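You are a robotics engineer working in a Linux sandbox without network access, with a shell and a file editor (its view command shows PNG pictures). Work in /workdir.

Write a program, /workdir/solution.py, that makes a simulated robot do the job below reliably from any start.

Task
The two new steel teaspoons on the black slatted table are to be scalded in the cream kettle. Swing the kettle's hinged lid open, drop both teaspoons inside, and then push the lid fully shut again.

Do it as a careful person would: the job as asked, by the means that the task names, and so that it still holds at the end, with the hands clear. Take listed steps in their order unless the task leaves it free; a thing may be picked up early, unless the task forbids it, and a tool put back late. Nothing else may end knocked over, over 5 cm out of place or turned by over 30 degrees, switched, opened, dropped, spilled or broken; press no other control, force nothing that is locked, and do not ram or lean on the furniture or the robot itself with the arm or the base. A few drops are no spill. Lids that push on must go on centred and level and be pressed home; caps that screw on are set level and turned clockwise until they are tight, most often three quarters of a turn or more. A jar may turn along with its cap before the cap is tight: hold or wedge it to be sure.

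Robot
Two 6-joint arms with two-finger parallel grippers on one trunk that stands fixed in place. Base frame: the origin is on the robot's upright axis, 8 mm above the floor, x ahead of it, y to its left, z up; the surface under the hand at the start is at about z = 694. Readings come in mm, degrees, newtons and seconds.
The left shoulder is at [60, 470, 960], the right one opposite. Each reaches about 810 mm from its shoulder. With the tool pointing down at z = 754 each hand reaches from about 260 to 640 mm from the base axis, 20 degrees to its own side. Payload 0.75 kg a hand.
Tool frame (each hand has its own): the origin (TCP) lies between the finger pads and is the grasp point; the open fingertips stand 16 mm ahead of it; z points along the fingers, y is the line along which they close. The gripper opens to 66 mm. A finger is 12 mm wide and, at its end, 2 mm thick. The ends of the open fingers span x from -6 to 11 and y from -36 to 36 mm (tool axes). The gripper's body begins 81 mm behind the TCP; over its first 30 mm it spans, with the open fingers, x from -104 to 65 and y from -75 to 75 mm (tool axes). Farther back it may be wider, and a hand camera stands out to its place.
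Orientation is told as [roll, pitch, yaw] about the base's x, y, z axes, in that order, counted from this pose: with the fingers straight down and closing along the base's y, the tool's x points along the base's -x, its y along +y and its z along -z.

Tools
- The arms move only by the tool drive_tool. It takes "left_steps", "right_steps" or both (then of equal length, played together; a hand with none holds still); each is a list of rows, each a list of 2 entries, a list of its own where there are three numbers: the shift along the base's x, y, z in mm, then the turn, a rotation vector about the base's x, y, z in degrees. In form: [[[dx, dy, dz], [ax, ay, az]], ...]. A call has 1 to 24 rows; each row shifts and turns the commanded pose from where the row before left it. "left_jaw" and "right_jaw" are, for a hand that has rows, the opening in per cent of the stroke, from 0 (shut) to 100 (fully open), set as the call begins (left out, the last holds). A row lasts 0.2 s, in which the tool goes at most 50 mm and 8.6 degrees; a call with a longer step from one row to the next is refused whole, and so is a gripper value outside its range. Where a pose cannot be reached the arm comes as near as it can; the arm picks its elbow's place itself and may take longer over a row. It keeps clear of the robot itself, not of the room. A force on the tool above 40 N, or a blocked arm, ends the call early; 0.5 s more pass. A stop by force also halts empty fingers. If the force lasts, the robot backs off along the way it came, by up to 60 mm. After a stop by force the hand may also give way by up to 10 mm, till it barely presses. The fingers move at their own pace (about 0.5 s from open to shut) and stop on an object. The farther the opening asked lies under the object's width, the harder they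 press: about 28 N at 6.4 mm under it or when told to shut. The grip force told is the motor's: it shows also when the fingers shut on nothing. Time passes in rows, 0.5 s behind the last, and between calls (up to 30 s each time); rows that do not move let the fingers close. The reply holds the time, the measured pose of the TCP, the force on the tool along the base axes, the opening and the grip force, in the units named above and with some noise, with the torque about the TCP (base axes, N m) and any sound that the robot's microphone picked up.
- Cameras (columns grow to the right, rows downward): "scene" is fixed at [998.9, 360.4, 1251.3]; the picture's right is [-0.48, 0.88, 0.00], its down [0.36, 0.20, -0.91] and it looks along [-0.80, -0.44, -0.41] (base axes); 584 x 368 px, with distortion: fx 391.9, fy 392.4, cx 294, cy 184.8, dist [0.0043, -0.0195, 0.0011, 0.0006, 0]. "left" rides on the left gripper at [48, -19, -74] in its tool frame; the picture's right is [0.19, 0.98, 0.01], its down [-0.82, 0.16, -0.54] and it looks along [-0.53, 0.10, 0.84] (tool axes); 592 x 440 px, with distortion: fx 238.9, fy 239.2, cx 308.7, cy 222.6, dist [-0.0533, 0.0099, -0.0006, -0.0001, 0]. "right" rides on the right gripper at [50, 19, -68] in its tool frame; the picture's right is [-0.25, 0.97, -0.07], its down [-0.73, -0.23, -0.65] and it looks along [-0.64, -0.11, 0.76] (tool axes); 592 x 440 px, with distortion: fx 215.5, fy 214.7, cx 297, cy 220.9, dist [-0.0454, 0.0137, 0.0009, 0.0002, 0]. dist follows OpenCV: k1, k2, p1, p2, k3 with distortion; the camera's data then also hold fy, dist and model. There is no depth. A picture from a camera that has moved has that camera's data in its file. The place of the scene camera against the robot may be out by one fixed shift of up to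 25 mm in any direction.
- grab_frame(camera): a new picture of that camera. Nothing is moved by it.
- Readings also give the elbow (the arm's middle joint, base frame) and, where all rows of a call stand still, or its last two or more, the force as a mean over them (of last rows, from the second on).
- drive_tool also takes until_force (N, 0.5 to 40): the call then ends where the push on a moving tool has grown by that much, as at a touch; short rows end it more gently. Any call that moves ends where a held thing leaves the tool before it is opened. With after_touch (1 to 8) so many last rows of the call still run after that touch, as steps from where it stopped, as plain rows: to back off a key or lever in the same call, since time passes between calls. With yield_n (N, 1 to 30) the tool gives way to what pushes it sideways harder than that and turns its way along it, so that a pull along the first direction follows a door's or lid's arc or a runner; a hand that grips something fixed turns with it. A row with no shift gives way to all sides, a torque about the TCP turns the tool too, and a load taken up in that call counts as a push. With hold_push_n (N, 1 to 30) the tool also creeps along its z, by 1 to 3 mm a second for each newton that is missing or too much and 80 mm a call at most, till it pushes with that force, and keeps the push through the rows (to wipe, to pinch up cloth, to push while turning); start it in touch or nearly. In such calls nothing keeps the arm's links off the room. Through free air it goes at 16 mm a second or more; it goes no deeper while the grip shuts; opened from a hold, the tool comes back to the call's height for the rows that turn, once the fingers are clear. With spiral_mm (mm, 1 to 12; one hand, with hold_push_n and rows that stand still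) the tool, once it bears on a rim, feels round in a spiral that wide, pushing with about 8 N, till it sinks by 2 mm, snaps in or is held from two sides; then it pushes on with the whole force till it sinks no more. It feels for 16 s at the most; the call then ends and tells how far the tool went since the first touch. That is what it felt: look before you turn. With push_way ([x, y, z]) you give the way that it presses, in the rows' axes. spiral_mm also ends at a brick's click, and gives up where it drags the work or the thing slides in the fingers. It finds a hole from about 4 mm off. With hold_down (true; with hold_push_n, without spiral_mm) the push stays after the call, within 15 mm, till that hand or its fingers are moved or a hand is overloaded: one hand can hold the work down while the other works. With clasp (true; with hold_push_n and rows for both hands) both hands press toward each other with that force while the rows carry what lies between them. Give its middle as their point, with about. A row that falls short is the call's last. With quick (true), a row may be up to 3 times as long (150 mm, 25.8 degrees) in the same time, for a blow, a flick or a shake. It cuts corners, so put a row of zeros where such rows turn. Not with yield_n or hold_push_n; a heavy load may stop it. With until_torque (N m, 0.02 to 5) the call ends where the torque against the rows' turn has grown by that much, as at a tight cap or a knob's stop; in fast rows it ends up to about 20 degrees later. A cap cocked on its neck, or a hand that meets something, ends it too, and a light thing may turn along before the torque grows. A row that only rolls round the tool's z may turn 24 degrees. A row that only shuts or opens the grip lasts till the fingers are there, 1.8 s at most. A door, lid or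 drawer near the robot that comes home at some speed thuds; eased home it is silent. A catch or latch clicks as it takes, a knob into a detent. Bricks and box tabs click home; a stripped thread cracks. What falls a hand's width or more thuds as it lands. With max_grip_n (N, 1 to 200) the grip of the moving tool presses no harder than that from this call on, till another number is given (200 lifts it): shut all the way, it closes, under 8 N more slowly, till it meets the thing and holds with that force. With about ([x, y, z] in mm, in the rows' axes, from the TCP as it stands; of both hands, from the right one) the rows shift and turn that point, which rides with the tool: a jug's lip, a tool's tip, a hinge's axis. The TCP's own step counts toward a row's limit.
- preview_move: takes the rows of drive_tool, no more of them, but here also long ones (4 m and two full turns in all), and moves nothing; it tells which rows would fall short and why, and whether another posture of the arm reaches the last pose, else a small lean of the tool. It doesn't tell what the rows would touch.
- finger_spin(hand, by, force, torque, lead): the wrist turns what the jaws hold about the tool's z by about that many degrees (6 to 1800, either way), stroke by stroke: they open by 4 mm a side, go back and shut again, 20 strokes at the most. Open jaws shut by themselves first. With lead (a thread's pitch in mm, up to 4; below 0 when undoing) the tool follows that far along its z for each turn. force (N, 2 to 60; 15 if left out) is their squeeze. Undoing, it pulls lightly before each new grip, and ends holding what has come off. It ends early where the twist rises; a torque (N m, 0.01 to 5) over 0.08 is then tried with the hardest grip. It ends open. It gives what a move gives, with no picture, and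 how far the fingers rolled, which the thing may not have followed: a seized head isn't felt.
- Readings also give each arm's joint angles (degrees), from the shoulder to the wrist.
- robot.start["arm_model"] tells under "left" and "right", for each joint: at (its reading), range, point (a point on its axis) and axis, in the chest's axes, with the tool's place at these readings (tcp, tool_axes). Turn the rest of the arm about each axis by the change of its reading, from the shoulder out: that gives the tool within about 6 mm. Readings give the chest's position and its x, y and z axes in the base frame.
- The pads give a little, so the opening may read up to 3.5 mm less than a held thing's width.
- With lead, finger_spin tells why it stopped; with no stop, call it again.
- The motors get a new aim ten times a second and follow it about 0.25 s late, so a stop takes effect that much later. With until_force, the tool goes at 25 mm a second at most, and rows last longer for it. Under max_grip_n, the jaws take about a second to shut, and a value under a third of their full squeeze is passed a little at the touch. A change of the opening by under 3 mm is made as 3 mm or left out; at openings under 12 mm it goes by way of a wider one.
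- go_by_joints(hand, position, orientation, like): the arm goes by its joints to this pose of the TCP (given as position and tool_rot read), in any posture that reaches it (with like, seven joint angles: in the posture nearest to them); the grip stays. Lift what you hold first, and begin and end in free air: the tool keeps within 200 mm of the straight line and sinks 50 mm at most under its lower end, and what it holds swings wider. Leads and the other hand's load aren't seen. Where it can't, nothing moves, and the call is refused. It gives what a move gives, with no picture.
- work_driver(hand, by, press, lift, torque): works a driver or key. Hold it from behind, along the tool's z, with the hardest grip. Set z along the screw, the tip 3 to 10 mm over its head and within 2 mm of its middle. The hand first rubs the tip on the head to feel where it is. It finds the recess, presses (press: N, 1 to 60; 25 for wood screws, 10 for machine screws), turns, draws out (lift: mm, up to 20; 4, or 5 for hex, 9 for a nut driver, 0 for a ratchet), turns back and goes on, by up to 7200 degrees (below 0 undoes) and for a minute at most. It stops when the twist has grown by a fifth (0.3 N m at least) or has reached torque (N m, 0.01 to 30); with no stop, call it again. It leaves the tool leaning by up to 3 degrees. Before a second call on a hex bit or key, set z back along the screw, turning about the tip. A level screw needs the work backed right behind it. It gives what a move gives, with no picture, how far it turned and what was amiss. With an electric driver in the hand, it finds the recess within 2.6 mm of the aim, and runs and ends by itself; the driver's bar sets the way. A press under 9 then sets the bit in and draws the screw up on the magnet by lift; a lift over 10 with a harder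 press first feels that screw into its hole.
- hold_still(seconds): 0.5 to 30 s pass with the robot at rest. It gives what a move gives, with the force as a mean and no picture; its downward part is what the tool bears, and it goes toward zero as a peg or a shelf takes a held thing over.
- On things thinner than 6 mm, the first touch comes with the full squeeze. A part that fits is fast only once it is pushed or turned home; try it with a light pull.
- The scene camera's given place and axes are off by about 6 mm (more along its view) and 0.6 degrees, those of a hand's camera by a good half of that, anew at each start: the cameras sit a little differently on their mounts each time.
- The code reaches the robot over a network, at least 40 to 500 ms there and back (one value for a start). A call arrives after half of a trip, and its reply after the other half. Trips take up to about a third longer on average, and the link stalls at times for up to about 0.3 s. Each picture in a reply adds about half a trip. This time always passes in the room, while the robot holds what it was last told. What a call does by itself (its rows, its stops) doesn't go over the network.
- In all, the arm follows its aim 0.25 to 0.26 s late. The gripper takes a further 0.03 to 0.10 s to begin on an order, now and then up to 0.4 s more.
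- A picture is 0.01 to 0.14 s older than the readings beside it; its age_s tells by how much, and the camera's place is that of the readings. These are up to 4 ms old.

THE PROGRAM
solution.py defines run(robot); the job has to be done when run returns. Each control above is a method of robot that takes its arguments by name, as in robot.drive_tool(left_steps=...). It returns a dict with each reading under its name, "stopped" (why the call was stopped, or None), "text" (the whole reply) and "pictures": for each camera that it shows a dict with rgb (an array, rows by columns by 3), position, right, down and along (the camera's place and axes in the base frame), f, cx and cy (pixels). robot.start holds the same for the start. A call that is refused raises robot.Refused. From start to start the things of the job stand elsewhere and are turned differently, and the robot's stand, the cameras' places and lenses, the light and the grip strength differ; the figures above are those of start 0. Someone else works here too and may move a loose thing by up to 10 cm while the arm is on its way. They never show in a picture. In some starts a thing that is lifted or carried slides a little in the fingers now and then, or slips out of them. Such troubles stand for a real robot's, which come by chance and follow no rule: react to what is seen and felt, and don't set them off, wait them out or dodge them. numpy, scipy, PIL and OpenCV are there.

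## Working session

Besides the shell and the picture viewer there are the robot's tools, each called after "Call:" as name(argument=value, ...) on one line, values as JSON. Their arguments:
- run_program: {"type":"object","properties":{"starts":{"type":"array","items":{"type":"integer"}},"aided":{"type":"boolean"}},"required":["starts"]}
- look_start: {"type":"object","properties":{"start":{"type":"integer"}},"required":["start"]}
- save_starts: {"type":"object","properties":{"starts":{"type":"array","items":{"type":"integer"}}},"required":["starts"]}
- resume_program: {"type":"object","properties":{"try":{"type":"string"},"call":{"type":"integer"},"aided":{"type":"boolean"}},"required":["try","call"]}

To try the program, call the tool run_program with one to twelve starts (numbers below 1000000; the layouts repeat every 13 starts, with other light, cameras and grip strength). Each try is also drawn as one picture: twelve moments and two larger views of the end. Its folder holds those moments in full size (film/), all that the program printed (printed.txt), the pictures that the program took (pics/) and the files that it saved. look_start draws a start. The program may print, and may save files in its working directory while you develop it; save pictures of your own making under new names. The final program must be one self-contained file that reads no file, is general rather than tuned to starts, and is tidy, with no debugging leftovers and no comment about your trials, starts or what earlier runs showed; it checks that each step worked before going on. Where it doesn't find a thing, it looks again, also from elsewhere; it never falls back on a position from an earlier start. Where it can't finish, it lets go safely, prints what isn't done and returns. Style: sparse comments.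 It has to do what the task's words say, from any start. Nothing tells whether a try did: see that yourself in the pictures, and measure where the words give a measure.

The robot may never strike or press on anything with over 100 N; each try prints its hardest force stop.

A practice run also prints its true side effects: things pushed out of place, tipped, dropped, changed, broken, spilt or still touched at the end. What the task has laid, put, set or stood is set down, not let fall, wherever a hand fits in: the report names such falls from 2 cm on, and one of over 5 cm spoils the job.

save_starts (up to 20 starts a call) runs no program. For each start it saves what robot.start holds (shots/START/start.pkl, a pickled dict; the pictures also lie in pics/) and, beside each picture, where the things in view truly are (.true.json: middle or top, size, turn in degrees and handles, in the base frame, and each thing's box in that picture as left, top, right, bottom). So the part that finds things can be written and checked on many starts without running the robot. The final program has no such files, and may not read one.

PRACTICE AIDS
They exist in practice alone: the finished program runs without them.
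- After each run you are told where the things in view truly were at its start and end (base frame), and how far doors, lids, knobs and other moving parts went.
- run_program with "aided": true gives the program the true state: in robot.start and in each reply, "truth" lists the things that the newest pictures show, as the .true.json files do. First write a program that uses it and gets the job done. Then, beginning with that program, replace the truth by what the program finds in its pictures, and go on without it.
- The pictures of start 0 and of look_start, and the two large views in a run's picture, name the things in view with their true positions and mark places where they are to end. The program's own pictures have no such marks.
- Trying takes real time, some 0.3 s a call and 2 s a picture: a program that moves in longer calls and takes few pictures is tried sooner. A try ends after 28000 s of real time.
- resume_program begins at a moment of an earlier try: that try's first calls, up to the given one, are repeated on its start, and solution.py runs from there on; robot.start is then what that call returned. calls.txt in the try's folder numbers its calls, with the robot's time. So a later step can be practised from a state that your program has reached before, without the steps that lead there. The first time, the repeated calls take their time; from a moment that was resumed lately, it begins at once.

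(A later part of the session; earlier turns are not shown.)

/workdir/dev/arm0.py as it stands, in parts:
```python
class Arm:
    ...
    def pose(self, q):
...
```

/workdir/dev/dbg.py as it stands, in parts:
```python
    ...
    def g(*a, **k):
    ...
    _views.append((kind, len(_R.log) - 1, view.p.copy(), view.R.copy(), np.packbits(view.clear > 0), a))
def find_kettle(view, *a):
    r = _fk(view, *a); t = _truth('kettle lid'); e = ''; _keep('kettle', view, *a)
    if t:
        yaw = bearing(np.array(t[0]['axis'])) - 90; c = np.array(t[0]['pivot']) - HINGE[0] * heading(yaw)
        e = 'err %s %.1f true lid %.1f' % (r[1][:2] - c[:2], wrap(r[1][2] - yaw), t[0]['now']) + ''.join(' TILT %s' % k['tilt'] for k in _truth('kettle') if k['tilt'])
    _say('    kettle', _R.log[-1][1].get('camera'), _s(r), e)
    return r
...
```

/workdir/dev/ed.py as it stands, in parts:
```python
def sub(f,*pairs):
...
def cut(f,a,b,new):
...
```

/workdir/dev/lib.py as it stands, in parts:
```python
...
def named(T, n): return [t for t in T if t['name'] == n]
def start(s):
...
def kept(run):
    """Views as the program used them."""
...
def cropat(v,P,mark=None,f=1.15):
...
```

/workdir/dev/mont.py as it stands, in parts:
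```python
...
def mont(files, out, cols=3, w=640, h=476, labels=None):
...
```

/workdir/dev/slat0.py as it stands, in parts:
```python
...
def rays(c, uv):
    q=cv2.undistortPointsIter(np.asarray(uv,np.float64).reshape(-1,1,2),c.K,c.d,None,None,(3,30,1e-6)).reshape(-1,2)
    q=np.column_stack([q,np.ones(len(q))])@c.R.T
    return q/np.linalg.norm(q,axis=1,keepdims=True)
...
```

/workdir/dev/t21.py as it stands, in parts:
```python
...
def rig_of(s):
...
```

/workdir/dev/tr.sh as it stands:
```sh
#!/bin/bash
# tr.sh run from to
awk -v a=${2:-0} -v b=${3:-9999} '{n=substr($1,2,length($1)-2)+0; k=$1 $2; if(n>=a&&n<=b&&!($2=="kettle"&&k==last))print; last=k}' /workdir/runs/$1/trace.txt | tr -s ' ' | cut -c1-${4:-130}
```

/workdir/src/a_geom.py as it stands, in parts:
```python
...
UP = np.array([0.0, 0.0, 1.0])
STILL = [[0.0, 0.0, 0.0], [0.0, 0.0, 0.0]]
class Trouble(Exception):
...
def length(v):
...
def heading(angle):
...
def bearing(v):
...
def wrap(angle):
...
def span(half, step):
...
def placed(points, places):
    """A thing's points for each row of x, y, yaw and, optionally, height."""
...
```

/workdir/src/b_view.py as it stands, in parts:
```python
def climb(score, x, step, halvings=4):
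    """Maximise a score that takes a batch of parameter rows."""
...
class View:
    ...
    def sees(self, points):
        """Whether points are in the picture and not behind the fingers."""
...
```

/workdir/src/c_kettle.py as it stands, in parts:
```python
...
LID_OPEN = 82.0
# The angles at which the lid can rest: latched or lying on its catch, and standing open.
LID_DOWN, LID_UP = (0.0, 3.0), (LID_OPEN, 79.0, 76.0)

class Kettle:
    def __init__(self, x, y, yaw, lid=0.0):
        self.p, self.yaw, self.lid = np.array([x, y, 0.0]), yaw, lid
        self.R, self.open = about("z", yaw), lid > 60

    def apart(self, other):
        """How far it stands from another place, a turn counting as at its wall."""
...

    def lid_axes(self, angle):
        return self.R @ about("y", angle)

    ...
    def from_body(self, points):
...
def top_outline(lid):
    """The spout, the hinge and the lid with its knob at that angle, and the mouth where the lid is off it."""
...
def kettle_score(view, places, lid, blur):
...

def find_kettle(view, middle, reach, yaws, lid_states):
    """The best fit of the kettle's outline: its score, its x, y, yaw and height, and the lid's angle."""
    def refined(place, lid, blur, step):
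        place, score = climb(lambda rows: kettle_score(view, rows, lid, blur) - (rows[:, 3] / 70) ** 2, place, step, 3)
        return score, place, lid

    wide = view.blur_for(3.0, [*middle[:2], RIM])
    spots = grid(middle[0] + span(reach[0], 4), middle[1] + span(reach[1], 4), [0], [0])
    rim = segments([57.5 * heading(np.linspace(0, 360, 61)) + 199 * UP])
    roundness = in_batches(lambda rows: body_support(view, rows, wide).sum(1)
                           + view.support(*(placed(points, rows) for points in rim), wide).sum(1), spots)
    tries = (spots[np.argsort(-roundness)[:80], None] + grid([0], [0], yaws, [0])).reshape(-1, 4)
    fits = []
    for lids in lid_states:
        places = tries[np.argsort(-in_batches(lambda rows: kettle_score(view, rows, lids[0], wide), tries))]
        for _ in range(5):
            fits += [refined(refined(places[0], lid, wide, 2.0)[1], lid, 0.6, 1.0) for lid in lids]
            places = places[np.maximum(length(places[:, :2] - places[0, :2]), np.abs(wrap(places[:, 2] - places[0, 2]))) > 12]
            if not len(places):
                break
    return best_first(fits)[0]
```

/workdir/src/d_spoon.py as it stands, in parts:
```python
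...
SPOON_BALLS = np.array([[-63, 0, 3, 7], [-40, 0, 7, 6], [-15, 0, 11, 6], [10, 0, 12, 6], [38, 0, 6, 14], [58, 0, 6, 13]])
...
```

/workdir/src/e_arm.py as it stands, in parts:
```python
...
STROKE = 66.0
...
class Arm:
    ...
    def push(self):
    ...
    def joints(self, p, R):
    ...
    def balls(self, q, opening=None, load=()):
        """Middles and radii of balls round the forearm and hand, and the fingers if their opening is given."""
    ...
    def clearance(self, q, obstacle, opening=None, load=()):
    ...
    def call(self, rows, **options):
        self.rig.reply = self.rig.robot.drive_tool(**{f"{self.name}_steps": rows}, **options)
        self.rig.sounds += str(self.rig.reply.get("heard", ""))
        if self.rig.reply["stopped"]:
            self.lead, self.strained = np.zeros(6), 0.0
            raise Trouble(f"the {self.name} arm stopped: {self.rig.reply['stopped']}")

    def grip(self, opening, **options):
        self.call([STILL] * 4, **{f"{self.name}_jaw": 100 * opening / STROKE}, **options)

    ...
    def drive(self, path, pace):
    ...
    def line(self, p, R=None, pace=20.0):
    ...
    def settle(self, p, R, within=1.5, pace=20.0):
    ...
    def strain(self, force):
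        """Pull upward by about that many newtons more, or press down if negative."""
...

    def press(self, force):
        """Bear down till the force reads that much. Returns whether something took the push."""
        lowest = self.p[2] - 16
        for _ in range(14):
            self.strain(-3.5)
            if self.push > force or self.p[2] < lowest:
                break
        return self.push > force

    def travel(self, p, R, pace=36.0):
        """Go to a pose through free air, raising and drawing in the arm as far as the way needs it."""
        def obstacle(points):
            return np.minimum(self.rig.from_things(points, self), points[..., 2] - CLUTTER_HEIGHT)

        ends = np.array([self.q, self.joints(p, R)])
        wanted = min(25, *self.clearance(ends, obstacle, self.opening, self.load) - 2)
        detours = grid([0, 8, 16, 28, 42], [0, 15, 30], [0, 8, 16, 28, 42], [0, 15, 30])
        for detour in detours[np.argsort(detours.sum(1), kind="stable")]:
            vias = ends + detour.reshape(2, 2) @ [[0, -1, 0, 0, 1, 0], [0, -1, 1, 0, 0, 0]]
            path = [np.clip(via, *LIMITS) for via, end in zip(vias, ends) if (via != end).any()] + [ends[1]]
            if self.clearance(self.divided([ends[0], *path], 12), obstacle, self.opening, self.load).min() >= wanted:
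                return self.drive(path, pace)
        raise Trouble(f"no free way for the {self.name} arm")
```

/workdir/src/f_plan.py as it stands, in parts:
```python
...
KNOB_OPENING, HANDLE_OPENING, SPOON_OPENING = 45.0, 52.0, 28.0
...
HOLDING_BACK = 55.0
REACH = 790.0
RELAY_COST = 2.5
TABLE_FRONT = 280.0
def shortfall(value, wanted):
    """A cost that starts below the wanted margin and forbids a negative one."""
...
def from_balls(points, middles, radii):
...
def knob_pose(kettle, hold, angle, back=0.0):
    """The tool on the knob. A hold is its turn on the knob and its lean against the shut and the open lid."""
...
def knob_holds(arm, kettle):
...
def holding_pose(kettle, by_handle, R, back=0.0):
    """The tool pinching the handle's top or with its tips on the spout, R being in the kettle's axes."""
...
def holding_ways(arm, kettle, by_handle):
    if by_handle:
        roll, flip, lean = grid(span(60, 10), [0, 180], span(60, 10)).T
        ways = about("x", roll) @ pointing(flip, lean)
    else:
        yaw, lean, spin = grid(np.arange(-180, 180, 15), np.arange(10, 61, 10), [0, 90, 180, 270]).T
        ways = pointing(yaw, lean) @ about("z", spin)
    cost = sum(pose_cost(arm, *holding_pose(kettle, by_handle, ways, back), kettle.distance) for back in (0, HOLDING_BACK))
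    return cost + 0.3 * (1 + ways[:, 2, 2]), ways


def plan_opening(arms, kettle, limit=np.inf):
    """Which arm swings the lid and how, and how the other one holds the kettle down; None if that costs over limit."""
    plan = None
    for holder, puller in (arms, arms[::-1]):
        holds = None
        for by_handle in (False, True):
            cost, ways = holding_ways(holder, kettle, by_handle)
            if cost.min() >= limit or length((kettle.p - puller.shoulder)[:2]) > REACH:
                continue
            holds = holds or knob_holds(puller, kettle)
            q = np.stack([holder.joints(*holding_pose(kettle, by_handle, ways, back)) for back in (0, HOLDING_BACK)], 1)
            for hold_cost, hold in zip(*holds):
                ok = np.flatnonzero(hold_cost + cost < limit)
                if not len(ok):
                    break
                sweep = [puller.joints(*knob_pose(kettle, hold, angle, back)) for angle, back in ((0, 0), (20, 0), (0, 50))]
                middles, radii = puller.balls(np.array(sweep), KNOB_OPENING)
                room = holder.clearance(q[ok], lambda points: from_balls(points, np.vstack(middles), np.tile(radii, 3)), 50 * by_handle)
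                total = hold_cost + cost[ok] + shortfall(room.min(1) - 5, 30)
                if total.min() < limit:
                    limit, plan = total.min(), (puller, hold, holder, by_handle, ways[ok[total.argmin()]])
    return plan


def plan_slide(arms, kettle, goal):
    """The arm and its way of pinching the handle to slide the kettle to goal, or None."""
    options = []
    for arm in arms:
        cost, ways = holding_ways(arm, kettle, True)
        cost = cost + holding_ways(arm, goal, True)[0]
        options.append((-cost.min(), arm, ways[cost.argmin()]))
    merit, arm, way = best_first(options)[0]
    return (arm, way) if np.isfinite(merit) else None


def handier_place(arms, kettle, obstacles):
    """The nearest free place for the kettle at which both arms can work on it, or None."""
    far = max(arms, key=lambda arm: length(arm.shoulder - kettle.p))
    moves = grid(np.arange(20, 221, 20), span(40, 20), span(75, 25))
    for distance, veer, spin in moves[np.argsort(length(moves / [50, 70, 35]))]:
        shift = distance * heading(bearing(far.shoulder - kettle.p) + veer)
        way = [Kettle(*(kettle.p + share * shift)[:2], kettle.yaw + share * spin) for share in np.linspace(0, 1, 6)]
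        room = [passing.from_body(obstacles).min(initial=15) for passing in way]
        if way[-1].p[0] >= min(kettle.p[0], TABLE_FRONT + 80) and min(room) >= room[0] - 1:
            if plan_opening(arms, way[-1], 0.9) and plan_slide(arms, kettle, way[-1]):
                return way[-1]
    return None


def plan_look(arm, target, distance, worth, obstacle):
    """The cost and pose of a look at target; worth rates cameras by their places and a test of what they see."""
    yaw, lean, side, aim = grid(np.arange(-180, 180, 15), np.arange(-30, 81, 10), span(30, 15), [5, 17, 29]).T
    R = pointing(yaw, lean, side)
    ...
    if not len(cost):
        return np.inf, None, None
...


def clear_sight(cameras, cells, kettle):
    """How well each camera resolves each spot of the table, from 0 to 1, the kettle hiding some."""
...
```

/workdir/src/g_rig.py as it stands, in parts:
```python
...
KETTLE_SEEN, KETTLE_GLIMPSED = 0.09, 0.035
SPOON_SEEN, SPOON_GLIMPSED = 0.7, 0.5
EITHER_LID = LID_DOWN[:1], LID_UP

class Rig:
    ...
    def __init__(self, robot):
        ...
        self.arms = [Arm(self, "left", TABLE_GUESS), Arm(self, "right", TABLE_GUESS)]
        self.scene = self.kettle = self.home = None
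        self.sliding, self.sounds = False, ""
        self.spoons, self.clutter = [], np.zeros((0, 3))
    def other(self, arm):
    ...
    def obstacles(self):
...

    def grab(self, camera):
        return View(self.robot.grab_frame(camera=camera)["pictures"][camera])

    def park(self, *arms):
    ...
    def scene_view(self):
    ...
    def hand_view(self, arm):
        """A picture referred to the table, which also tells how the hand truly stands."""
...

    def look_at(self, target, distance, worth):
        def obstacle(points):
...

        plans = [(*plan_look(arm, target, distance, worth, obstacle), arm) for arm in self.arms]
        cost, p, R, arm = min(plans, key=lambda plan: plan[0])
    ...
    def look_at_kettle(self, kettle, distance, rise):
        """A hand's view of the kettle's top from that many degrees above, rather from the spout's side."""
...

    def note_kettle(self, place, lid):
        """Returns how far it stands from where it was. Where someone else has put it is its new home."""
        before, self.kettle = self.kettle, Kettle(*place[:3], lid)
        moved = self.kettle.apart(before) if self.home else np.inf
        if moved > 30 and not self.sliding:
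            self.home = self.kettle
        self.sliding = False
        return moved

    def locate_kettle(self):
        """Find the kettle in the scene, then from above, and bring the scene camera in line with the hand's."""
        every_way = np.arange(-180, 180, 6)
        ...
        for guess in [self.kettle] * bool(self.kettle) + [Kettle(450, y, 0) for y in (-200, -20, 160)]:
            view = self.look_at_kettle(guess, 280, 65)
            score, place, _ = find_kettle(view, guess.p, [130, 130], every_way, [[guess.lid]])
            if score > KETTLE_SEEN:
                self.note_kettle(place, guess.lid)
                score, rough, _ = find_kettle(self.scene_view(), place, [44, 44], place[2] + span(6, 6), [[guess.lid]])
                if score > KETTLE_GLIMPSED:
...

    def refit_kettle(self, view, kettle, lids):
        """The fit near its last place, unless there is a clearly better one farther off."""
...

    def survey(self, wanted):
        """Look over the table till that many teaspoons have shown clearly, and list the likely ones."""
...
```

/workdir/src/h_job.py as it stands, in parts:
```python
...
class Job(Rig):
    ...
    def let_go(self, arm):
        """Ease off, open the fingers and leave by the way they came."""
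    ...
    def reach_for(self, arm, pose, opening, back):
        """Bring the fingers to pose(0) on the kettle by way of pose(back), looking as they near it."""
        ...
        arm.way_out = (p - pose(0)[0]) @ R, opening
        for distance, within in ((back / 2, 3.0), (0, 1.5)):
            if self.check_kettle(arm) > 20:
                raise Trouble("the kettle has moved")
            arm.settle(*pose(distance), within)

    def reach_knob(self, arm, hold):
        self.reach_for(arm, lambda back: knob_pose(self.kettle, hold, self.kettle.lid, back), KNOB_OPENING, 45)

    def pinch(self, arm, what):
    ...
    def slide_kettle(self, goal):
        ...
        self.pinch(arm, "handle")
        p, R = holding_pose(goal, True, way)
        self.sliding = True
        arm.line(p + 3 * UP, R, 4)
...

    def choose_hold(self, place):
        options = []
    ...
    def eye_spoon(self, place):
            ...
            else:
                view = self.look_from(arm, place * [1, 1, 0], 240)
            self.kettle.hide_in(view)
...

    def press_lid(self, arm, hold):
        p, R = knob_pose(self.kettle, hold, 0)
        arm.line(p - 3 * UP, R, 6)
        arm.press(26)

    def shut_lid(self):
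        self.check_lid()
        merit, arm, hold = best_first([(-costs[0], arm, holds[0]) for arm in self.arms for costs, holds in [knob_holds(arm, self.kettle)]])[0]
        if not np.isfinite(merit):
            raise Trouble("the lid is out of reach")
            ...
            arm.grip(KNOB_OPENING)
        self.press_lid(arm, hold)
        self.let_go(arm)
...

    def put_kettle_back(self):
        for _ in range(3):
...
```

View /workdir/dev/m1.png

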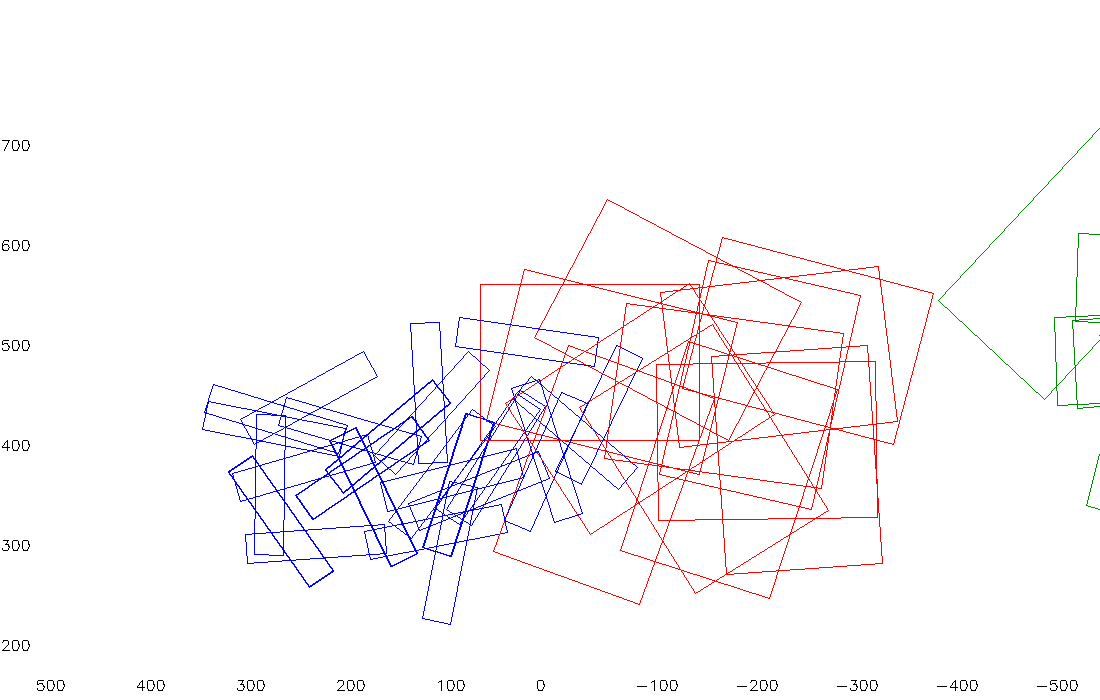

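```bash
cd /workdir/dev && cp -r ../src src_v1 && cat > e.py <<'EOF'
from ed import *
cut('../src/f_plan.py','def plan_opening','def plan_slide','''def plan_opening(arms, kettle, limit=np.inf):
    """Which arm swings the lid and how, and how the other one holds the spout down; None if that costs over limit."""
    plan = None
    for holder, puller in (arms, arms[::-1]):
        if length((kettle.p - puller.shoulder)[:2]) > KNOB_REACH:
            continue
        cost, ways = holding_ways(holder, kettle, False)
        if cost.min() >= limit:
            continue
        q = np.stack([holder.joints(*holding_pose(kettle, False, ways, back)) for back in (0, HOLDING_BACK)], 1)
        for hold_cost, hold in zip(*knob_holds(puller, kettle)):
            ok = np.flatnonzero(hold_cost + cost < limit)
            if not len(ok):
                break
            sweep = [puller.joints(*knob_pose(kettle, hold, angle, back)) for angle, back in ((0, 0), (20, 0), (0, 50))]
            middles, radii = puller.balls(np.array(sweep), KNOB_OPENING)
            room = holder.clearance(q[ok], lambda points: from_balls(points, np.vstack(middles), np.tile(radii, 3)), 0)
            total = hold_cost + cost[ok] + shortfall(room.min(1) - 5, 30)
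            if total.min() < limit:
                limit, plan = total.min(), (puller, hold, holder, ways[ok[total.argmin()]])
    return plan


''')
sub('../src/f_plan.py',('REACH = 790.0','KNOB_REACH = 750.0'),('span(75, 25))','span(100, 25))'),('np.arange(20, 221, 20)','np.arange(20, 261, 20)'))
EOF
python e.py; cat ed.py; cat > t30.py <<'EOF'
from t21 import *
np.set_printoptions(precision=1)
def cost(j,k):
    for l in (.4,.6,.8,1,1.3,1.6,2,3,5):
        p=plan_opening(j.arms,k,l)
        if p: return l,p[0].name[0],p[1],p[3][:,2]*10
    return None
for dx in (0,60):
  for s in range(13):
    j=rig_of(s); k=j.kettle; k=Kettle(k.p[0]+dx,k.p[1],k.yaw); t0=time.time(); c=cost(j,k); out=''
    if not c or c[0]>1.3:
        t0=time.time(); g=handier_place(j.arms,k,j.obstacles()); out=('shift',g and ((g.p-k.p)[:2],g.yaw-k.yaw,cost(j,g)),round(time.time()-t0))
    print(s,dx,str((c,out)).replace('array','').replace('np.float64',''))
EOF
python t30.py | tr -s ' '
```

```text
def sub(f,*pairs):
    f='/workdir/src/'+f
    s=open(f).read()
    for a,b in pairs:
        assert a in s,(f,a)
        s=s.replace(a,b)
    open(f,'w').write(s)
def cut(f,a,b,new):
    f='/workdir/src/'+f
    s=open(f).read(); i=s.index(a); j=s.index(b,i) if b else len(s)
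    open(f,'w').write(s[:i]+new+s[j:])
0 0 ((0.8, 'l', ([-180., 50., -40.]), ([ 2.5, -4.3, -8.7])), '')
1 0 ((1.3, 'l', ([ 75., -50., -50.]), ([ 4.3, 2.5, -8.7])), '')
2 0 (None, ('shift', (([-50.4, 86.3]), (-100.0), (0.8, 'r', ([ 30., -10., 60.]), ([ 8.4, -2.2, -5. ]))), 2))
3 0 ((0.4, 'r', ([ 0., -30., 10.]), ([ 6.2, 1.7, -7.7])), '')
4 0 (None, ('shift', (([-72. , 120.1]), (0.0), (0.8, 'l', ([ 15., -50., 20.]), ([ 3. , -1.7, -9.4]))), 1))
5 0 ((0.4, 'r', ([-15., -30., -10.]), ([ 6.4, 0. , -7.7])), '')
6 0 ((1, 'r', ([ 30., -10., 70.]), ([ 7.5, -4.3, -5. ])), '')
7 0 ((0.4, 'l', ([-15., -30., 0.]), ([ 4.5, -4.5, -7.7])), '')
8 0 ((0.8, 'r', ([ 0., -30., 10.]), ([ 2. , 7.4, -6.4])), '')
9 0 ((0.4, 'r', ([ 30., -10., 40.]), ([ 7.4, -2. , -6.4])), '')
10 0 (None, ('shift', (([-40.2, 69.2]), (0.0), (0.6, 'l', ([ 15., -50., 0.]), ([ 3. , -1.7, -9.4]))), 1))
11 0 (None, ('shift', (([-26.9, 53.6]), (25.0), (1, 'r', ([ 0., -30., 40.]), ([ 2.2, 8.4, -5. ]))), 1))
12 0 ((0.4, 'r', ([ 0., -10., 0.]), ([ 8.7, 0. , -5. ])), '')
0 60 ((3, 'l', ([-165., 60., -30.]), ([ 3.5, -3.5, -8.7])), ('shift', (([-24.6, 31.5]), (0.0), (0.8, 'l', ([-180., 50., -40.]), ([ 2.5, -4.3, -8.7]))), 0))
1 60 ((5, 'l', ([-75., 60., 70.]), ([ 1.7, 6.2, -7.7])), ('shift', (([-19.9, 34.7]), (25.0), (1, 'l', ([-120., 50., 30.]), ([ 4.8, 1.3, -8.7]))), 2))
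2 60 (None, ('shift', (([-112.6, 83.1]), (-100.0), (0.8, 'r', ([ 30., -10., 60.]), ([ 8.4, -2.2, -5. ]))), 3))
3 60 ((0.4, 'r', ([-15., -40., 0.]), ([ 4.5, 4.5, -7.7])), '')
4 60 (None, ('shift', (([-101.4, 148.7]), (0.0), (0.6, 'l', ([ 15., -50., 10.]), ([ 3. , -1.7, -9.4]))), 2))
5 60 ((0.6, 'r', ([-30., -40., -10.]), ([ 6.2, 1.7, -7.7])), '')
6 60 ((3, 'r', ([-75., -40., -70.]), ([ 6.1, -6.1, -5. ])), ('shift', (([-10.9, 16.8]), (-25.0), (0.8, 'r', ([30., 0., 60.]), ([ 8.7, 0. , -5. ]))), 1))
7 60 ((0.6, 'l', ([-15., -40., 0.]), ([ 1.7, -6.2, -7.7])), '')
8 60 (None, ('shift', (([-27.8, 28.8]), (0.0), (0.6, 'r', ([ 0., -40., 10.]), ([ 4.3, 7.5, -5. ]))), 0))
9 60 ((0.6, 'r', ([ 30., -10., 60.]), ([ 6.6, -3.8, -6.4])), '')
10 60 (None, ('shift', (([-55.7, 83. ]), (0.0), (0.8, 'l', ([ 30., -50., -10.]), ([ 2.4, 2.4, -9.4]))), 1))
11 60 (None, ('shift', (([-30.3, 51.8]), (50.0), (0.8, 'r', ([ 0., -20., 20.]), ([ 4.3, 7.5, -5. ]))), 1))
12 60 ((0.4, 'r', ([ 0., -10., 0.]), ([ 8.4, 2.2, -5. ])), '')
```

```bash
cd /workdir/dev && f(){ python t25.py $@ | tr -s ' ' | sed 's/array//; s/[][(),]//g' | sed -E 's/^([0-9]+ [LR]*) .* w[0-9]+ (.* w[0-9]+)/\1 \2/'; echo; }; f 014_start0 254 263; f 014_start0 282 287; f 012_start3 119 130; f 014_start0 118 123;  grep -B3 -E "GAP" ../runs/014_start0/trace.txt | tr -s ' ' | grep -v scene; grep INSIDE ../runs/014_start0/trace.txt
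```

```text
254 R  459.7 -116.5 921.1 F17 12 4 w44 2.5 415. -55. 893. 0 
255 R  459.6 -116.6 920.8 F12 9 7 w44 2.3 415. -55. 893. 0 
256 R  459.3 -116.6 920.3 F 1 -1 6 w44 2.0 415. -55. 893. 0 
257 R  459.3 -116.7 920.1 F 7 4 13 w44 2.0 415. -55. 893. 0 
258 R  458.7 -117.6 918.9 F 4 3 12 w44 0.8 415. -55. 893. 0 
259 R  458.5 -117.7 917.8 F-7 -7 13 w44 -0.0 415. -55. 893. 0 click 
260 R  458.6 -117.7 917.7 F-9 -7 17 w44 -0.0 415. -55. 893. 0 
261 R  458.6 -117.7 917.7 F-6 -6 22 w44 -0.0 415. -55. 893. 0 
262 R  459.1 -117.8 918.1 F0 0 3 w45 -0.0 415. -55. 893. 0 stopped in row 4 ri
263 R  460.9 -124.6 956.7 F-2 -1 -8 w45 -0.0 415. -55. 893. 0 

282 R  460.3 -117.9 917.2 F-1 0 14 w44 -0.0 415. -55. 893. 0 
283 R  460.1 -118. 917.2 F 0 0 16 w44 -0.0 415. -55. 893. 0 
284 R  460.2 -117.9 917.2 F 7 6 22 w44 -0.0 415. -55. 893. 0 
285 R  460. -118. 917.1 F 0 -1 23 w44 -0.0 415. -55. 893. 0 
286 R  460.2 -117.9 917.  F-14 -12 25 w44 -0.0 415. -55. 893. 0 
287 R  460.6 -117.9 917.3 F6 4 5 w45 -0.0 415. -55. 893. 0 stopped in row 3 ri

119 R  470.9 -121.6 988.4 F-6 -1 0 w23 81.5 468. -95. 904. 0 
120 R 485.8 -44.1 956.5 F-18 -12 0 w23 17.0 468. -95. 904. 0 
121 R 487.6 -36.4 942.7 F-18 -13 0 w23 5.5 468. -94. 904. 0 
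122 R 487.6 -36.4 942.6 F-4 -3 -2 w45 2.9 468. -94. 904. 0 
123 R 491.8 -36.9 938.2 F-17 -15 -4 w45 2.9 468. -94. 904. 0 
124 R 492.3 -36.9 932.1 F6 4 7 w45 2.6 468. -94. 904. 0 
125 R 492.2 -37. 931.6 F-1 -2 7 w45 2.3 468. -94. 904. 0 
126 R 492.2 -36.7 928.6 F 1 1 11 w44 0.0 468. -94. 904. 0 click 
127 R 492.4 -36.6 928.4 F-2 -2 15 w45 -0.0 468. -94. 904. 0 
128 R 492.3 -36.6 928.4 F-12 -10 16 w44 -0.0 468. -94. 904. 0 
129 R 492.7 -36.7 928.1 F12 7 30 w45 -0.0 468. -94. 904. 0 
130 R 492.4 -36.7 928.4 F 1 1 10 w45 -0.0 468. -94. 904. 0 

118 L  331.7 -533.4 1127.8 F12 1 7 w66 81.8 417. -54. 893. 0 
119 L  331.7 -533.4 1127.8 F12 2 7 w66 81.8 417. -54. 893. 0 
120 L  331.7 -533.4 1127.8 F12 1 7 w66 81.8 417. -54. 893. 0 
121 L  331.7 -533.4 1127.8 F12 0 6 w66 81.8 417. -54. 893. 0 
122 L  331.7 -533.4 1127.8 F2 0 0 w66 81.8 417. -54. 893. 0 stopped in row 5 le
123 L  331.7 -533.4 1127.8 F 1 -1 1 w66 81.8 417. -54. 893. 0 

[235] kettle right (0.10 [458.8 -97.2 129.8 1.8] 3.00) err [3.8 3.1] -1.6 true lid 2.9
[236] GAP 3.0
--
[317] kettle right (0.14 [455. -99.8 132. -5.5] 3.00) err [0.1 0.6] 0.7 true lid -0.0
[318] GAP 3.0
[70] INSIDE 0
[159] INSIDE 1
[207] INSIDE 2
```

```bash
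cd /workdir/dev && cat > t31.py <<'EOF'
from lib import *
ims=[];L=[]
for a in sys.argv[2:]:
    run,ids=a.split(':'); ids=list(map(int,ids.split(',')))
    for v in kept(run):
        if v.i in ids and v.name not in L:
            P=placed(top_outline(v.lid)[0],v.k)[0]
            ims.append(cropat(v,P,None,1.3)); L.append(v.name)
mont(ims,'m1.png',int(sys.argv[1]),480,480,L)
EOF
python t31.py 3 014_start0:235,317,70,159,207; python t25.py 014_start0 115 124 | cut -c1-60; python - <<'EOF'
import pickle
log=pickle.load(open('/workdir/runs/014_start0/log.pkl','rb'))
print(log[122][2]['stopped'], {k:v for k,v in log[122][1].items() if 'steps' not in k})
EOF
./tr.sh 014_start0 105 126 | grep -v kettle
```

```text
115 L [316.3 265.5 755.5] F[-9  5  6] w28 [ 331.7 -533.4 112
116 L [320.3 265.9 733.4] F[-9  5  7] w28 [ 331.7 -533.4 112
117 L [321.5 264.1 712.5] F[-7  6  8] w28 [ 331.7 -533.4 112
118 L [320.1 263.6 712.4] F[-2  2 -4] w28 [ 331.7 -533.4 112
119 L [321.  263.4 712.4] F[  4  -2 -10] w28 [ 331.7 -533.4 
120 L [321.  264.3 714.7] F[  4  -2 -11] w28 [ 331.7 -533.4 
121 L [319.2 265.  714.6] F[ 6 -1 -3] w6 [ 331.7 -533.4 1127
122 L [319.3 264.  755. ] F[ 3 -1  0] w0 [ 331.7 -533.4 1127
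123 L [ 335.3  538.3 1118.6] F[ 2 -1 -8] w0 [ 331.7 -533.4 1
stopped in row 5 (left hand): the held thing left the tool; the commanded pose is now the measured one {}
[106] spoons right ((0.76 [310. 56.9 89.8]) (0.48 [ 430.2 78.6 -168.2]) (0.41 [414.9 129.6 4. ]) (0.39 [264.2 -16.1 101.8])) [([31
[108] spoons right ((0.84 [309.1 56.8 -90. ]) (0.42 [431.7 136.6 19.5]) (0.41 [412.9 134.7 -0.8]) (0.40 [309. 94.5 -73.8])) [([310
[113] spoons left ((1.01 [329.1 269.4 34.5]) (0.42 [ 270.9 292.6 -160.8]) (0.37 [280.3 289.4 -2.8]) (0.37 [ 393.3 412.2 -160.5])) 
[113] > pick left [ 0. 0. -5. 0.] [329.1 269.4 34.5]
[116] settle left off [-0.4 2.2 0.8] F [-8.7 5.2 7.1] w 27.9
[120] settle left off [0.3 0.6 0.1] F [ 4.4 -1.8 -11. ] w 27.9
[122] > stand_back 
```

View /workdir/dev/m1.png

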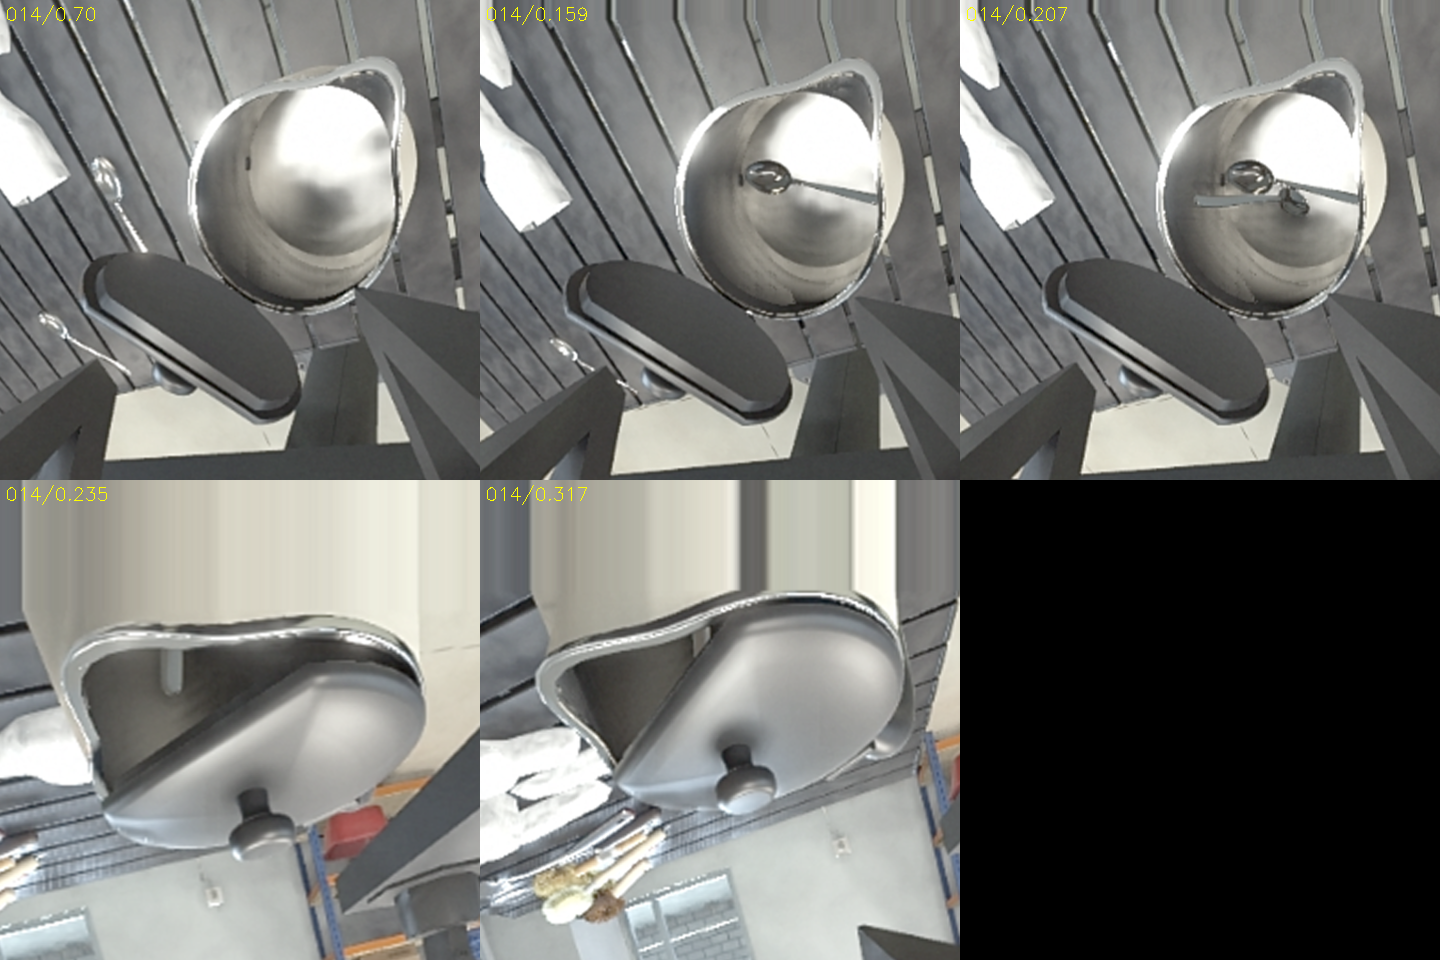

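```bash
cd /workdir/dev && python - <<'EOF'
import pickle,glob
from lib import named
for d in sorted(glob.glob('/workdir/runs/0*/log.pkl')):
    log=pickle.load(open(d,'rb')); prev=None; ev=[]; w={}
    for i,(n,kw,o) in enumerate(log):
        l=named(o.get('truth') or [],'kettle lid')
        if l:
            if prev is not None and prev>.7 and l[0]['now']<=.7: ev.append(('LATCH',i,prev,l[0]['now']))
            prev=l[0]['now']
        if o.get('heard'): ev.append((o['heard'],i))
    if ev: print(d.split('/')[3],str(ev).replace("'",'').replace(',',''))
EOF
```

```text
008_start7 [(LATCH 85 2.4 -0.0) (click 85)]
011_start12 [(LATCH 119 1.8 -0.0) (click 119) (LATCH 144 1.8 -0.0)]
011_start25 [(LATCH 46 0.8 -0.0) (LATCH 76 1.1 -0.0) (click 76) (LATCH 102 1.9 -0.0) (LATCH 129 2.2 -0.0) (LATCH 151 1.8 -0.0)]
012_start3 [(thud 75) (thud 98) (LATCH 126 2.3 0.0) (click 126)]
014_start0 [(thud 151) (thud 199) (LATCH 259 0.8 -0.0) (click 259)]
```

```bash
cd /workdir/dev && python - <<'EOF'
import pickle,glob
from lib import named
for r in ('011_start25','011_start12'):
    log=pickle.load(open(f'/workdir/runs/{r}/log.pkl','rb')); prev=None; ev=[]
    for i,(n,kw,o) in enumerate(log):
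        l=named(o.get('truth') or [],'kettle lid')
        if l and (prev is None or abs(l[0]['now']-prev)>.25): ev.append('%g'%l[0]['now']); prev=l[0]['now']
        if o.get('heard'): ev.append(o['heard'])
    print(r,' '.join(ev))
EOF
```

```text
011_start25 -0 0.3 3.8 2.7 2.1 0.8 -0 6.6 6.1 2.9 2.6 2.2 1.1 -0 click 0.3 3.8 2.5 2.9 2.2 1.9 -0 0.4 2.9 2.4 2.9 2.2 -0 0.8 2.5 2.9 2.5 1.8 -0
011_start12 -0 0.5 3.2 2.6 2.9 2.5 2 2.9 4.2 5.7 2.9 2.6 2.2 1.9 2.9 3.6 4.8 5.1 2.9 2.6 2.1 1.8 -0 click 0.3 3.3 2.2 2.9 2.3 2 -0
```

```bash
cd /workdir/dev && cat > e.py <<'EOF'
from ed import *
sub('c_kettle.py',
('''def find_kettle(view, middle, reach, yaws, lid_states):
    """The best fit of the kettle's outline: its score, its x, y, yaw and height, and the lid's angle."""
    def refined(place, lid, blur, step):
        place, score = climb(lambda rows: kettle_score(view, rows, lid, blur) - (rows[:, 3] / 70) ** 2, place, step, 3)
        return score, place, lid
''','''def find_kettle(view, middle, reach, yaws, lid_states, trust=0.0):
    """The best fit of the kettle's outline: its score, its x, y, yaw and height, and the lid's angle."""
    def surprise(rows):
        return ((rows - [*middle[:2], np.mean(yaws), 0]) / [80, 80, 50, 70]) ** 2 @ [trust, trust, trust, 1]

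    def refined(place, lid, blur, step):
        place, score = climb(lambda rows: kettle_score(view, rows, lid, blur) - surprise(rows), place, step, 3)
        return score, place, lid
'''),
('''# The angles at which the lid can rest: latched or lying on its catch, and standing open.
LID_DOWN, LID_UP = (0.0, 3.0), (LID_OPEN, 79.0, 76.0)''','''# The angles at which the lid can rest.
LID_DOWN, LID_UP = (0.0,), (LID_OPEN, 79.0, 76.0)'''))
sub('e_arm.py',
('''        self.rig.reply = self.rig.robot.drive_tool(**{f"{self.name}_steps": rows}, **options)
        self.rig.sounds += str(self.rig.reply.get("heard", ""))
''','''        self.rig.reply = self.rig.listen(self.rig.robot.drive_tool(**{f"{self.name}_steps": rows}, **options))
'''),
('''    def grip(self, opening, **options):
        self.call([STILL] * 4, **{f"{self.name}_jaw": 100 * opening / STROKE}, **options)''','''    def grip(self, opening):
        self.call([STILL] * 4, **{f"{self.name}_jaw": 100 * opening / STROKE})'''))
cut('e_arm.py','    def press(','    def travel','''    def press(self, force, done=lambda: False):
        """Bear down till it is done or the force reads that much. Returns whether something took the push."""
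        lowest = self.p[2] - 20
        for _ in range(18):
            self.strain(-3.0)
            if done() or self.push > force:
                return True
            if self.p[2] < lowest:
                break
        return False

''')
sub('f_plan.py',('return cost + 0.3 * (1 + ways[:, 2, 2]), ways','return cost + 0.3 * (1 + ways[:, 2, 2]) + 0.1 * (1 - ways[:, 2, 0]) ** 2, ways'))
sub('g_rig.py',
('EITHER_LID = LID_DOWN[:1], LID_UP','EITHER_LID = LID_DOWN, LID_UP'),
('self.scene = self.kettle = self.home = None\n        self.sliding, self.sounds = False, ""','self.scene = self.kettle = self.last_seen = self.home = None\n        self.handled = self.clicked = False'),
('''    def grab(self, camera):
        return View(self.robot.grab_frame(camera=camera)["pictures"][camera])
''','''    def listen(self, reply):
        self.clicked |= "click" in str(reply.get("heard"))
        return reply

    def grab(self, camera):
        return View(self.listen(self.robot.grab_frame(camera=camera))["pictures"][camera])
'''),
('''    def look_at(self, target, distance, worth):''','''    def look_at(self, target, distance, worth, arms=None):'''),
('worth, obstacle), arm) for arm in self.arms]','worth, obstacle), arm) for arm in arms or self.arms]'))
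cut('g_rig.py','    def note_kettle','    def locate_kettle','''    def note_kettle(self, place, lid):
        """Returns how far it stands from where it was. Where someone else has put it is its new home."""
        self.kettle = Kettle(*place[:3], lid)
        moved = self.kettle.apart(self.last_seen) if self.home else np.inf
        if moved > 25 and not self.handled:
            self.home = self.kettle
        self.last_seen = self.kettle
        self.handled &= any(arm.way_out for arm in self.arms)
        return moved

''')
cut('g_rig.py','    def refit_kettle','    def survey','''    def fit_near(self, view, lids):
        return find_kettle(view, self.kettle.p, [12, 12], self.kettle.yaw + span(8, 4), [lids], 1.0)

    def refit_kettle(self, view, lids):
        """The fit near its last place, unless there is a clearly better one farther off."""
        near = self.fit_near(view, lids)
        far = find_kettle(view, self.kettle.p, [128, 128], self.kettle.yaw + span(48, 6), [lids])
        return far if far[0] > max(near[0] + 0.03, KETTLE_SEEN) else near

    def check_kettle(self):
        """How far the scene camera shows the kettle to have moved."""
        score, place, lid = self.refit_kettle(self.scene_view(), [self.kettle.lid])
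        return self.note_kettle(place, lid) if score > KETTLE_GLIMPSED else 0.0

    def aim_at_kettle(self, arm):
        """Place the kettle as this hand sees it, which takes out the hand's own error."""
        score, place, lid = self.fit_near(self.hand_view(arm), EITHER_LID[self.kettle.open])
        if score > KETTLE_GLIMPSED:
            self.kettle = Kettle(*place[:3], lid)
            arm.table_z += place[3]

    def check_lid(self):
        """See whether the lid stands open: with the arms out of the way and, in doubt, from close by."""
        self.park(*self.arms)
        view, margin = self.scene_view(), 0.0
        for rise in (45, 30, None):
            down, up = (self.refit_kettle(view, lids) for lids in EITHER_LID)
            margin += up[0] - down[0]
            score, place, lid = up if margin > 0 else down
            if score < KETTLE_SEEN:
                self.locate_kettle()
                break
            self.note_kettle(place, lid)
            if abs(margin) > 0.035 or rise is None:
                break
            view = self.look_at_kettle(self.kettle, 280, rise)
        return self.kettle.open

''')
sub('g_rig.py',('''            score, place, _ = find_kettle(view, guess.p, [130, 130], every_way, [[guess.lid]])
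            if score > KETTLE_SEEN:
                self.note_kettle(place, guess.lid)
                score, rough, _ = find_kettle(self.scene_view(), place, [44, 44], place[2] + span(6, 6), [[guess.lid]])''',
'''            score, place, lid = find_kettle(view, guess.p, [130, 130], every_way, EITHER_LID)
            if score > KETTLE_SEEN:
                self.note_kettle(place, lid)
                score, rough, _ = find_kettle(self.scene_view(), place, [44, 44], place[2] + span(6, 6), [[lid]])'''))
sub('c_kettle.py',('lid > 60\n','bool(lid > 60)\n'))
cut('h_job.py','        for distance, within in ((back','    def reach_knob','''        for distance, within in ((back / 2, 3.0), (0, 1.5)):
            if self.check_kettle() > 18:
                raise Trouble("the kettle has moved")
            self.aim_at_kettle(arm)
            self.handled |= not distance
            arm.settle(*pose(distance), within)

''')
cut('h_job.py','        self.sliding = True','    def choose_hold','''        shares = np.linspace(0, 1, 9)[1:]
        start, self.kettle = self.kettle, Kettle(*goal.p[:2], goal.yaw, self.kettle.lid)
        poses = [holding_pose(start.toward(goal, share), True, way) for share in shares]
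        arm.drive([arm.joints(p + 3 * UP, R) for p, R in poses], 5)
        self.let_go(arm)
        self.check_lid()

    def unlatch(self, puller, holder):
        """Pull harder little by little, holding the kettle down the firmer, till the lid comes up."""
        height = puller.p[2]
        for _ in range(24):
            puller.strain(2)
            if puller.p[2] > height + 5:
                puller.strained = 0.0
                return
            if puller.push < -30:
                break
            if holder.push < min(4 - puller.push, 25):
                holder.strain(-3.0)
        raise Trouble("the lid's catch did not give")

    def swing(self, arm, hold, start, end):
        angles = np.linspace(start, end, int(abs(end - start) / 6) + 2)[1:]
        arm.drive([arm.joints(*knob_pose(self.kettle, hold, angle)) for angle in angles], 5)
        self.kettle = Kettle(*self.kettle.p[:2], self.kettle.yaw, min(end, LID_OPEN))
        if arm.opening < 8:
            raise Trouble("the knob slipped out of the fingers")

    def open_lid(self):
        if self.check_lid():
            return
        for limit in (1.4, 2.0, 2.0):
            plan = plan_opening(self.arms, self.kettle, limit)
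            goal = None if plan else handier_place(self.arms, self.kettle, self.obstacles())
            if goal is None:
                break
            self.slide_kettle(goal)
        plan = plan or plan_opening(self.arms, self.kettle)
        if plan is None:
            raise Trouble("the two arms cannot both reach the kettle")
        puller, hold, holder, way = plan
        self.park(puller)
        self.reach_for(holder, lambda back: holding_pose(self.kettle, False, way, back), 0, HOLDING_BACK)
        if not holder.press(16):
            raise Trouble("the kettle is not held down")
        self.reach_knob(puller, hold)
        self.pinch(puller, "knob")
        self.unlatch(puller, holder)
        self.swing(puller, hold, 5, 18)
        self.let_go(holder)
        self.park(holder)
        self.swing(puller, hold, 18, LID_OPEN + 3)
        self.let_go(puller)
        if not self.check_lid():
            raise Trouble("the lid did not stay open")
        self.clicked = False

''')
sub('h_job.py',('        p, R = holding_pose(goal, True, way)\n',''),
('self.look_from(arm, place * [1, 1, 0], 240)','''self.look_at(place * [1, 1, 0], 240, lambda cameras, sees: sees(spoon).mean(1) * clear_sight(cameras, spoon, self.kettle).mean(1), [arm])'''),
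('''            else:
                view = self.look_at''','''            else:
                spoon = placed(SPOON_BALLS[:, :3], place)[0]
                view = self.look_at'''))
cut('h_job.py','    def press_lid','    def shut_lid','')
cut('h_job.py','        self.press_lid(arm, hold)','    def put_kettle_back','''        p, R = knob_pose(self.kettle, hold, 0)
        arm.line(p - 3 * UP, R, 6)
        arm.press(26, lambda: self.clicked)
        self.let_go(arm)
        if self.check_lid() or not self.clicked:
            raise Trouble("the lid has not clicked home")

''')
sub('c_kettle.py',('''    def lid_axes(''','''    def toward(self, other, share):
        return Kettle(*(self.p + share * (other.p - self.p))[:2], self.yaw + share * wrap(other.yaw - self.yaw))

    def lid_axes('''))
cut('f_plan.py','        shift = distance * heading','def plan_look','''        goal = Kettle(*(kettle.p + distance * heading(bearing(far.shoulder - kettle.p) + veer))[:2], kettle.yaw + spin)
        room = [kettle.toward(goal, share).from_body(obstacles).min(initial=20) for share in np.linspace(0, 1, 8)]
        if goal.p[0] >= min(kettle.p[0], TABLE_FRONT + 80) and min(room) >= room[0] - 1:
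            if plan_opening(arms, goal, 1.0) and plan_slide(arms, kettle, goal):
                return goal
    return None


''')
sub('f_plan.py',('moves / [50, 70, 35]','moves / [50, 70, 25]'))
EOF
python e.py && sed -i 's/^def find_kettle(view, \*a):/def find_kettle(view, *a):/' dbg.py && python t30.py | tr -s ' ' | grep shift; cd .. && dev/mk.sh dev/dbg.py
```

```text
2 0 (None, ('shift', (([-107.7, 89.4]), (-75.0), (1, 'r', ([ 30., -10., 70.]), ([ 6.1, -6.1, -5. ]))), 3))
4 0 (None, ('shift', (([-72. , 120.1]), (0.0), (0.8, 'l', ([ 15., -50., 20.]), ([ 3.3, -0.9, -9.4]))), 1))
10 0 (None, ('shift', (([-30.2, 51.9]), (0.0), (1, 'l', ([ 30., -50., 0.]), ([ 2.4, 2.4, -9.4]))), 0))
11 0 (None, ('shift', (([-26.9, 53.6]), (25.0), (1, 'r', ([ 0., -30., 40.]), ([ 2.2, 8.4, -5. ]))), 1))
0 60 ((3, 'l', ([-165., 60., -30.]), ([ 4.3, -2.5, -8.7])), ('shift', (([-24.6, 31.5]), (0.0), (0.8, 'l', ([-180., 50., -40.]), ([ 3.5, -3.5, -8.7]))), 0))
1 60 ((5, 'l', ([-75., 60., 70.]), ([ 1.7, 6.2, -7.7])), ('shift', (([-29.9, 52. ]), (0.0), (1, 'l', ([ 75., -40., -50.]), ([ 4.5, 4.5, -7.7]))), 2))
2 60 (None, ('shift', (([-112.6, 83.1]), (-100.0), (0.8, 'r', ([ 30., -10., 60.]), ([ 8.4, -2.2, -5. ]))), 3))
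4 60 (None, ('shift', (([-101.4, 148.7]), (0.0), (0.6, 'l', ([ 15., -50., 10.]), ([ 3.3, -0.9, -9.4]))), 1))
6 60 ((3, 'r', ([-75., -40., -70.]), ([ 6.1, -6.1, -5. ])), ('shift', (([-10.9, 16.8]), (-25.0), (0.8, 'r', ([30., 0., 60.]), ([ 8.7, 0. , -5. ]))), 1))
8 60 (None, ('shift', (([-27.8, 28.8]), (0.0), (0.6, 'r', ([ 0., -40., 10.]), ([ 4.3, 7.5, -5. ]))), 0))
10 60 (None, ('shift', (([-55.7, 83. ]), (0.0), (0.8, 'l', ([ 30., -50., -10.]), ([ 2.4, 2.4, -9.4]))), 1))
11 60 (None, ('shift', (([-50.5, 86.3]), (25.0), (0.8, 'r', ([-180., 30., -40.]), ([ 2.2, 8.4, -5. ]))), 1))
```

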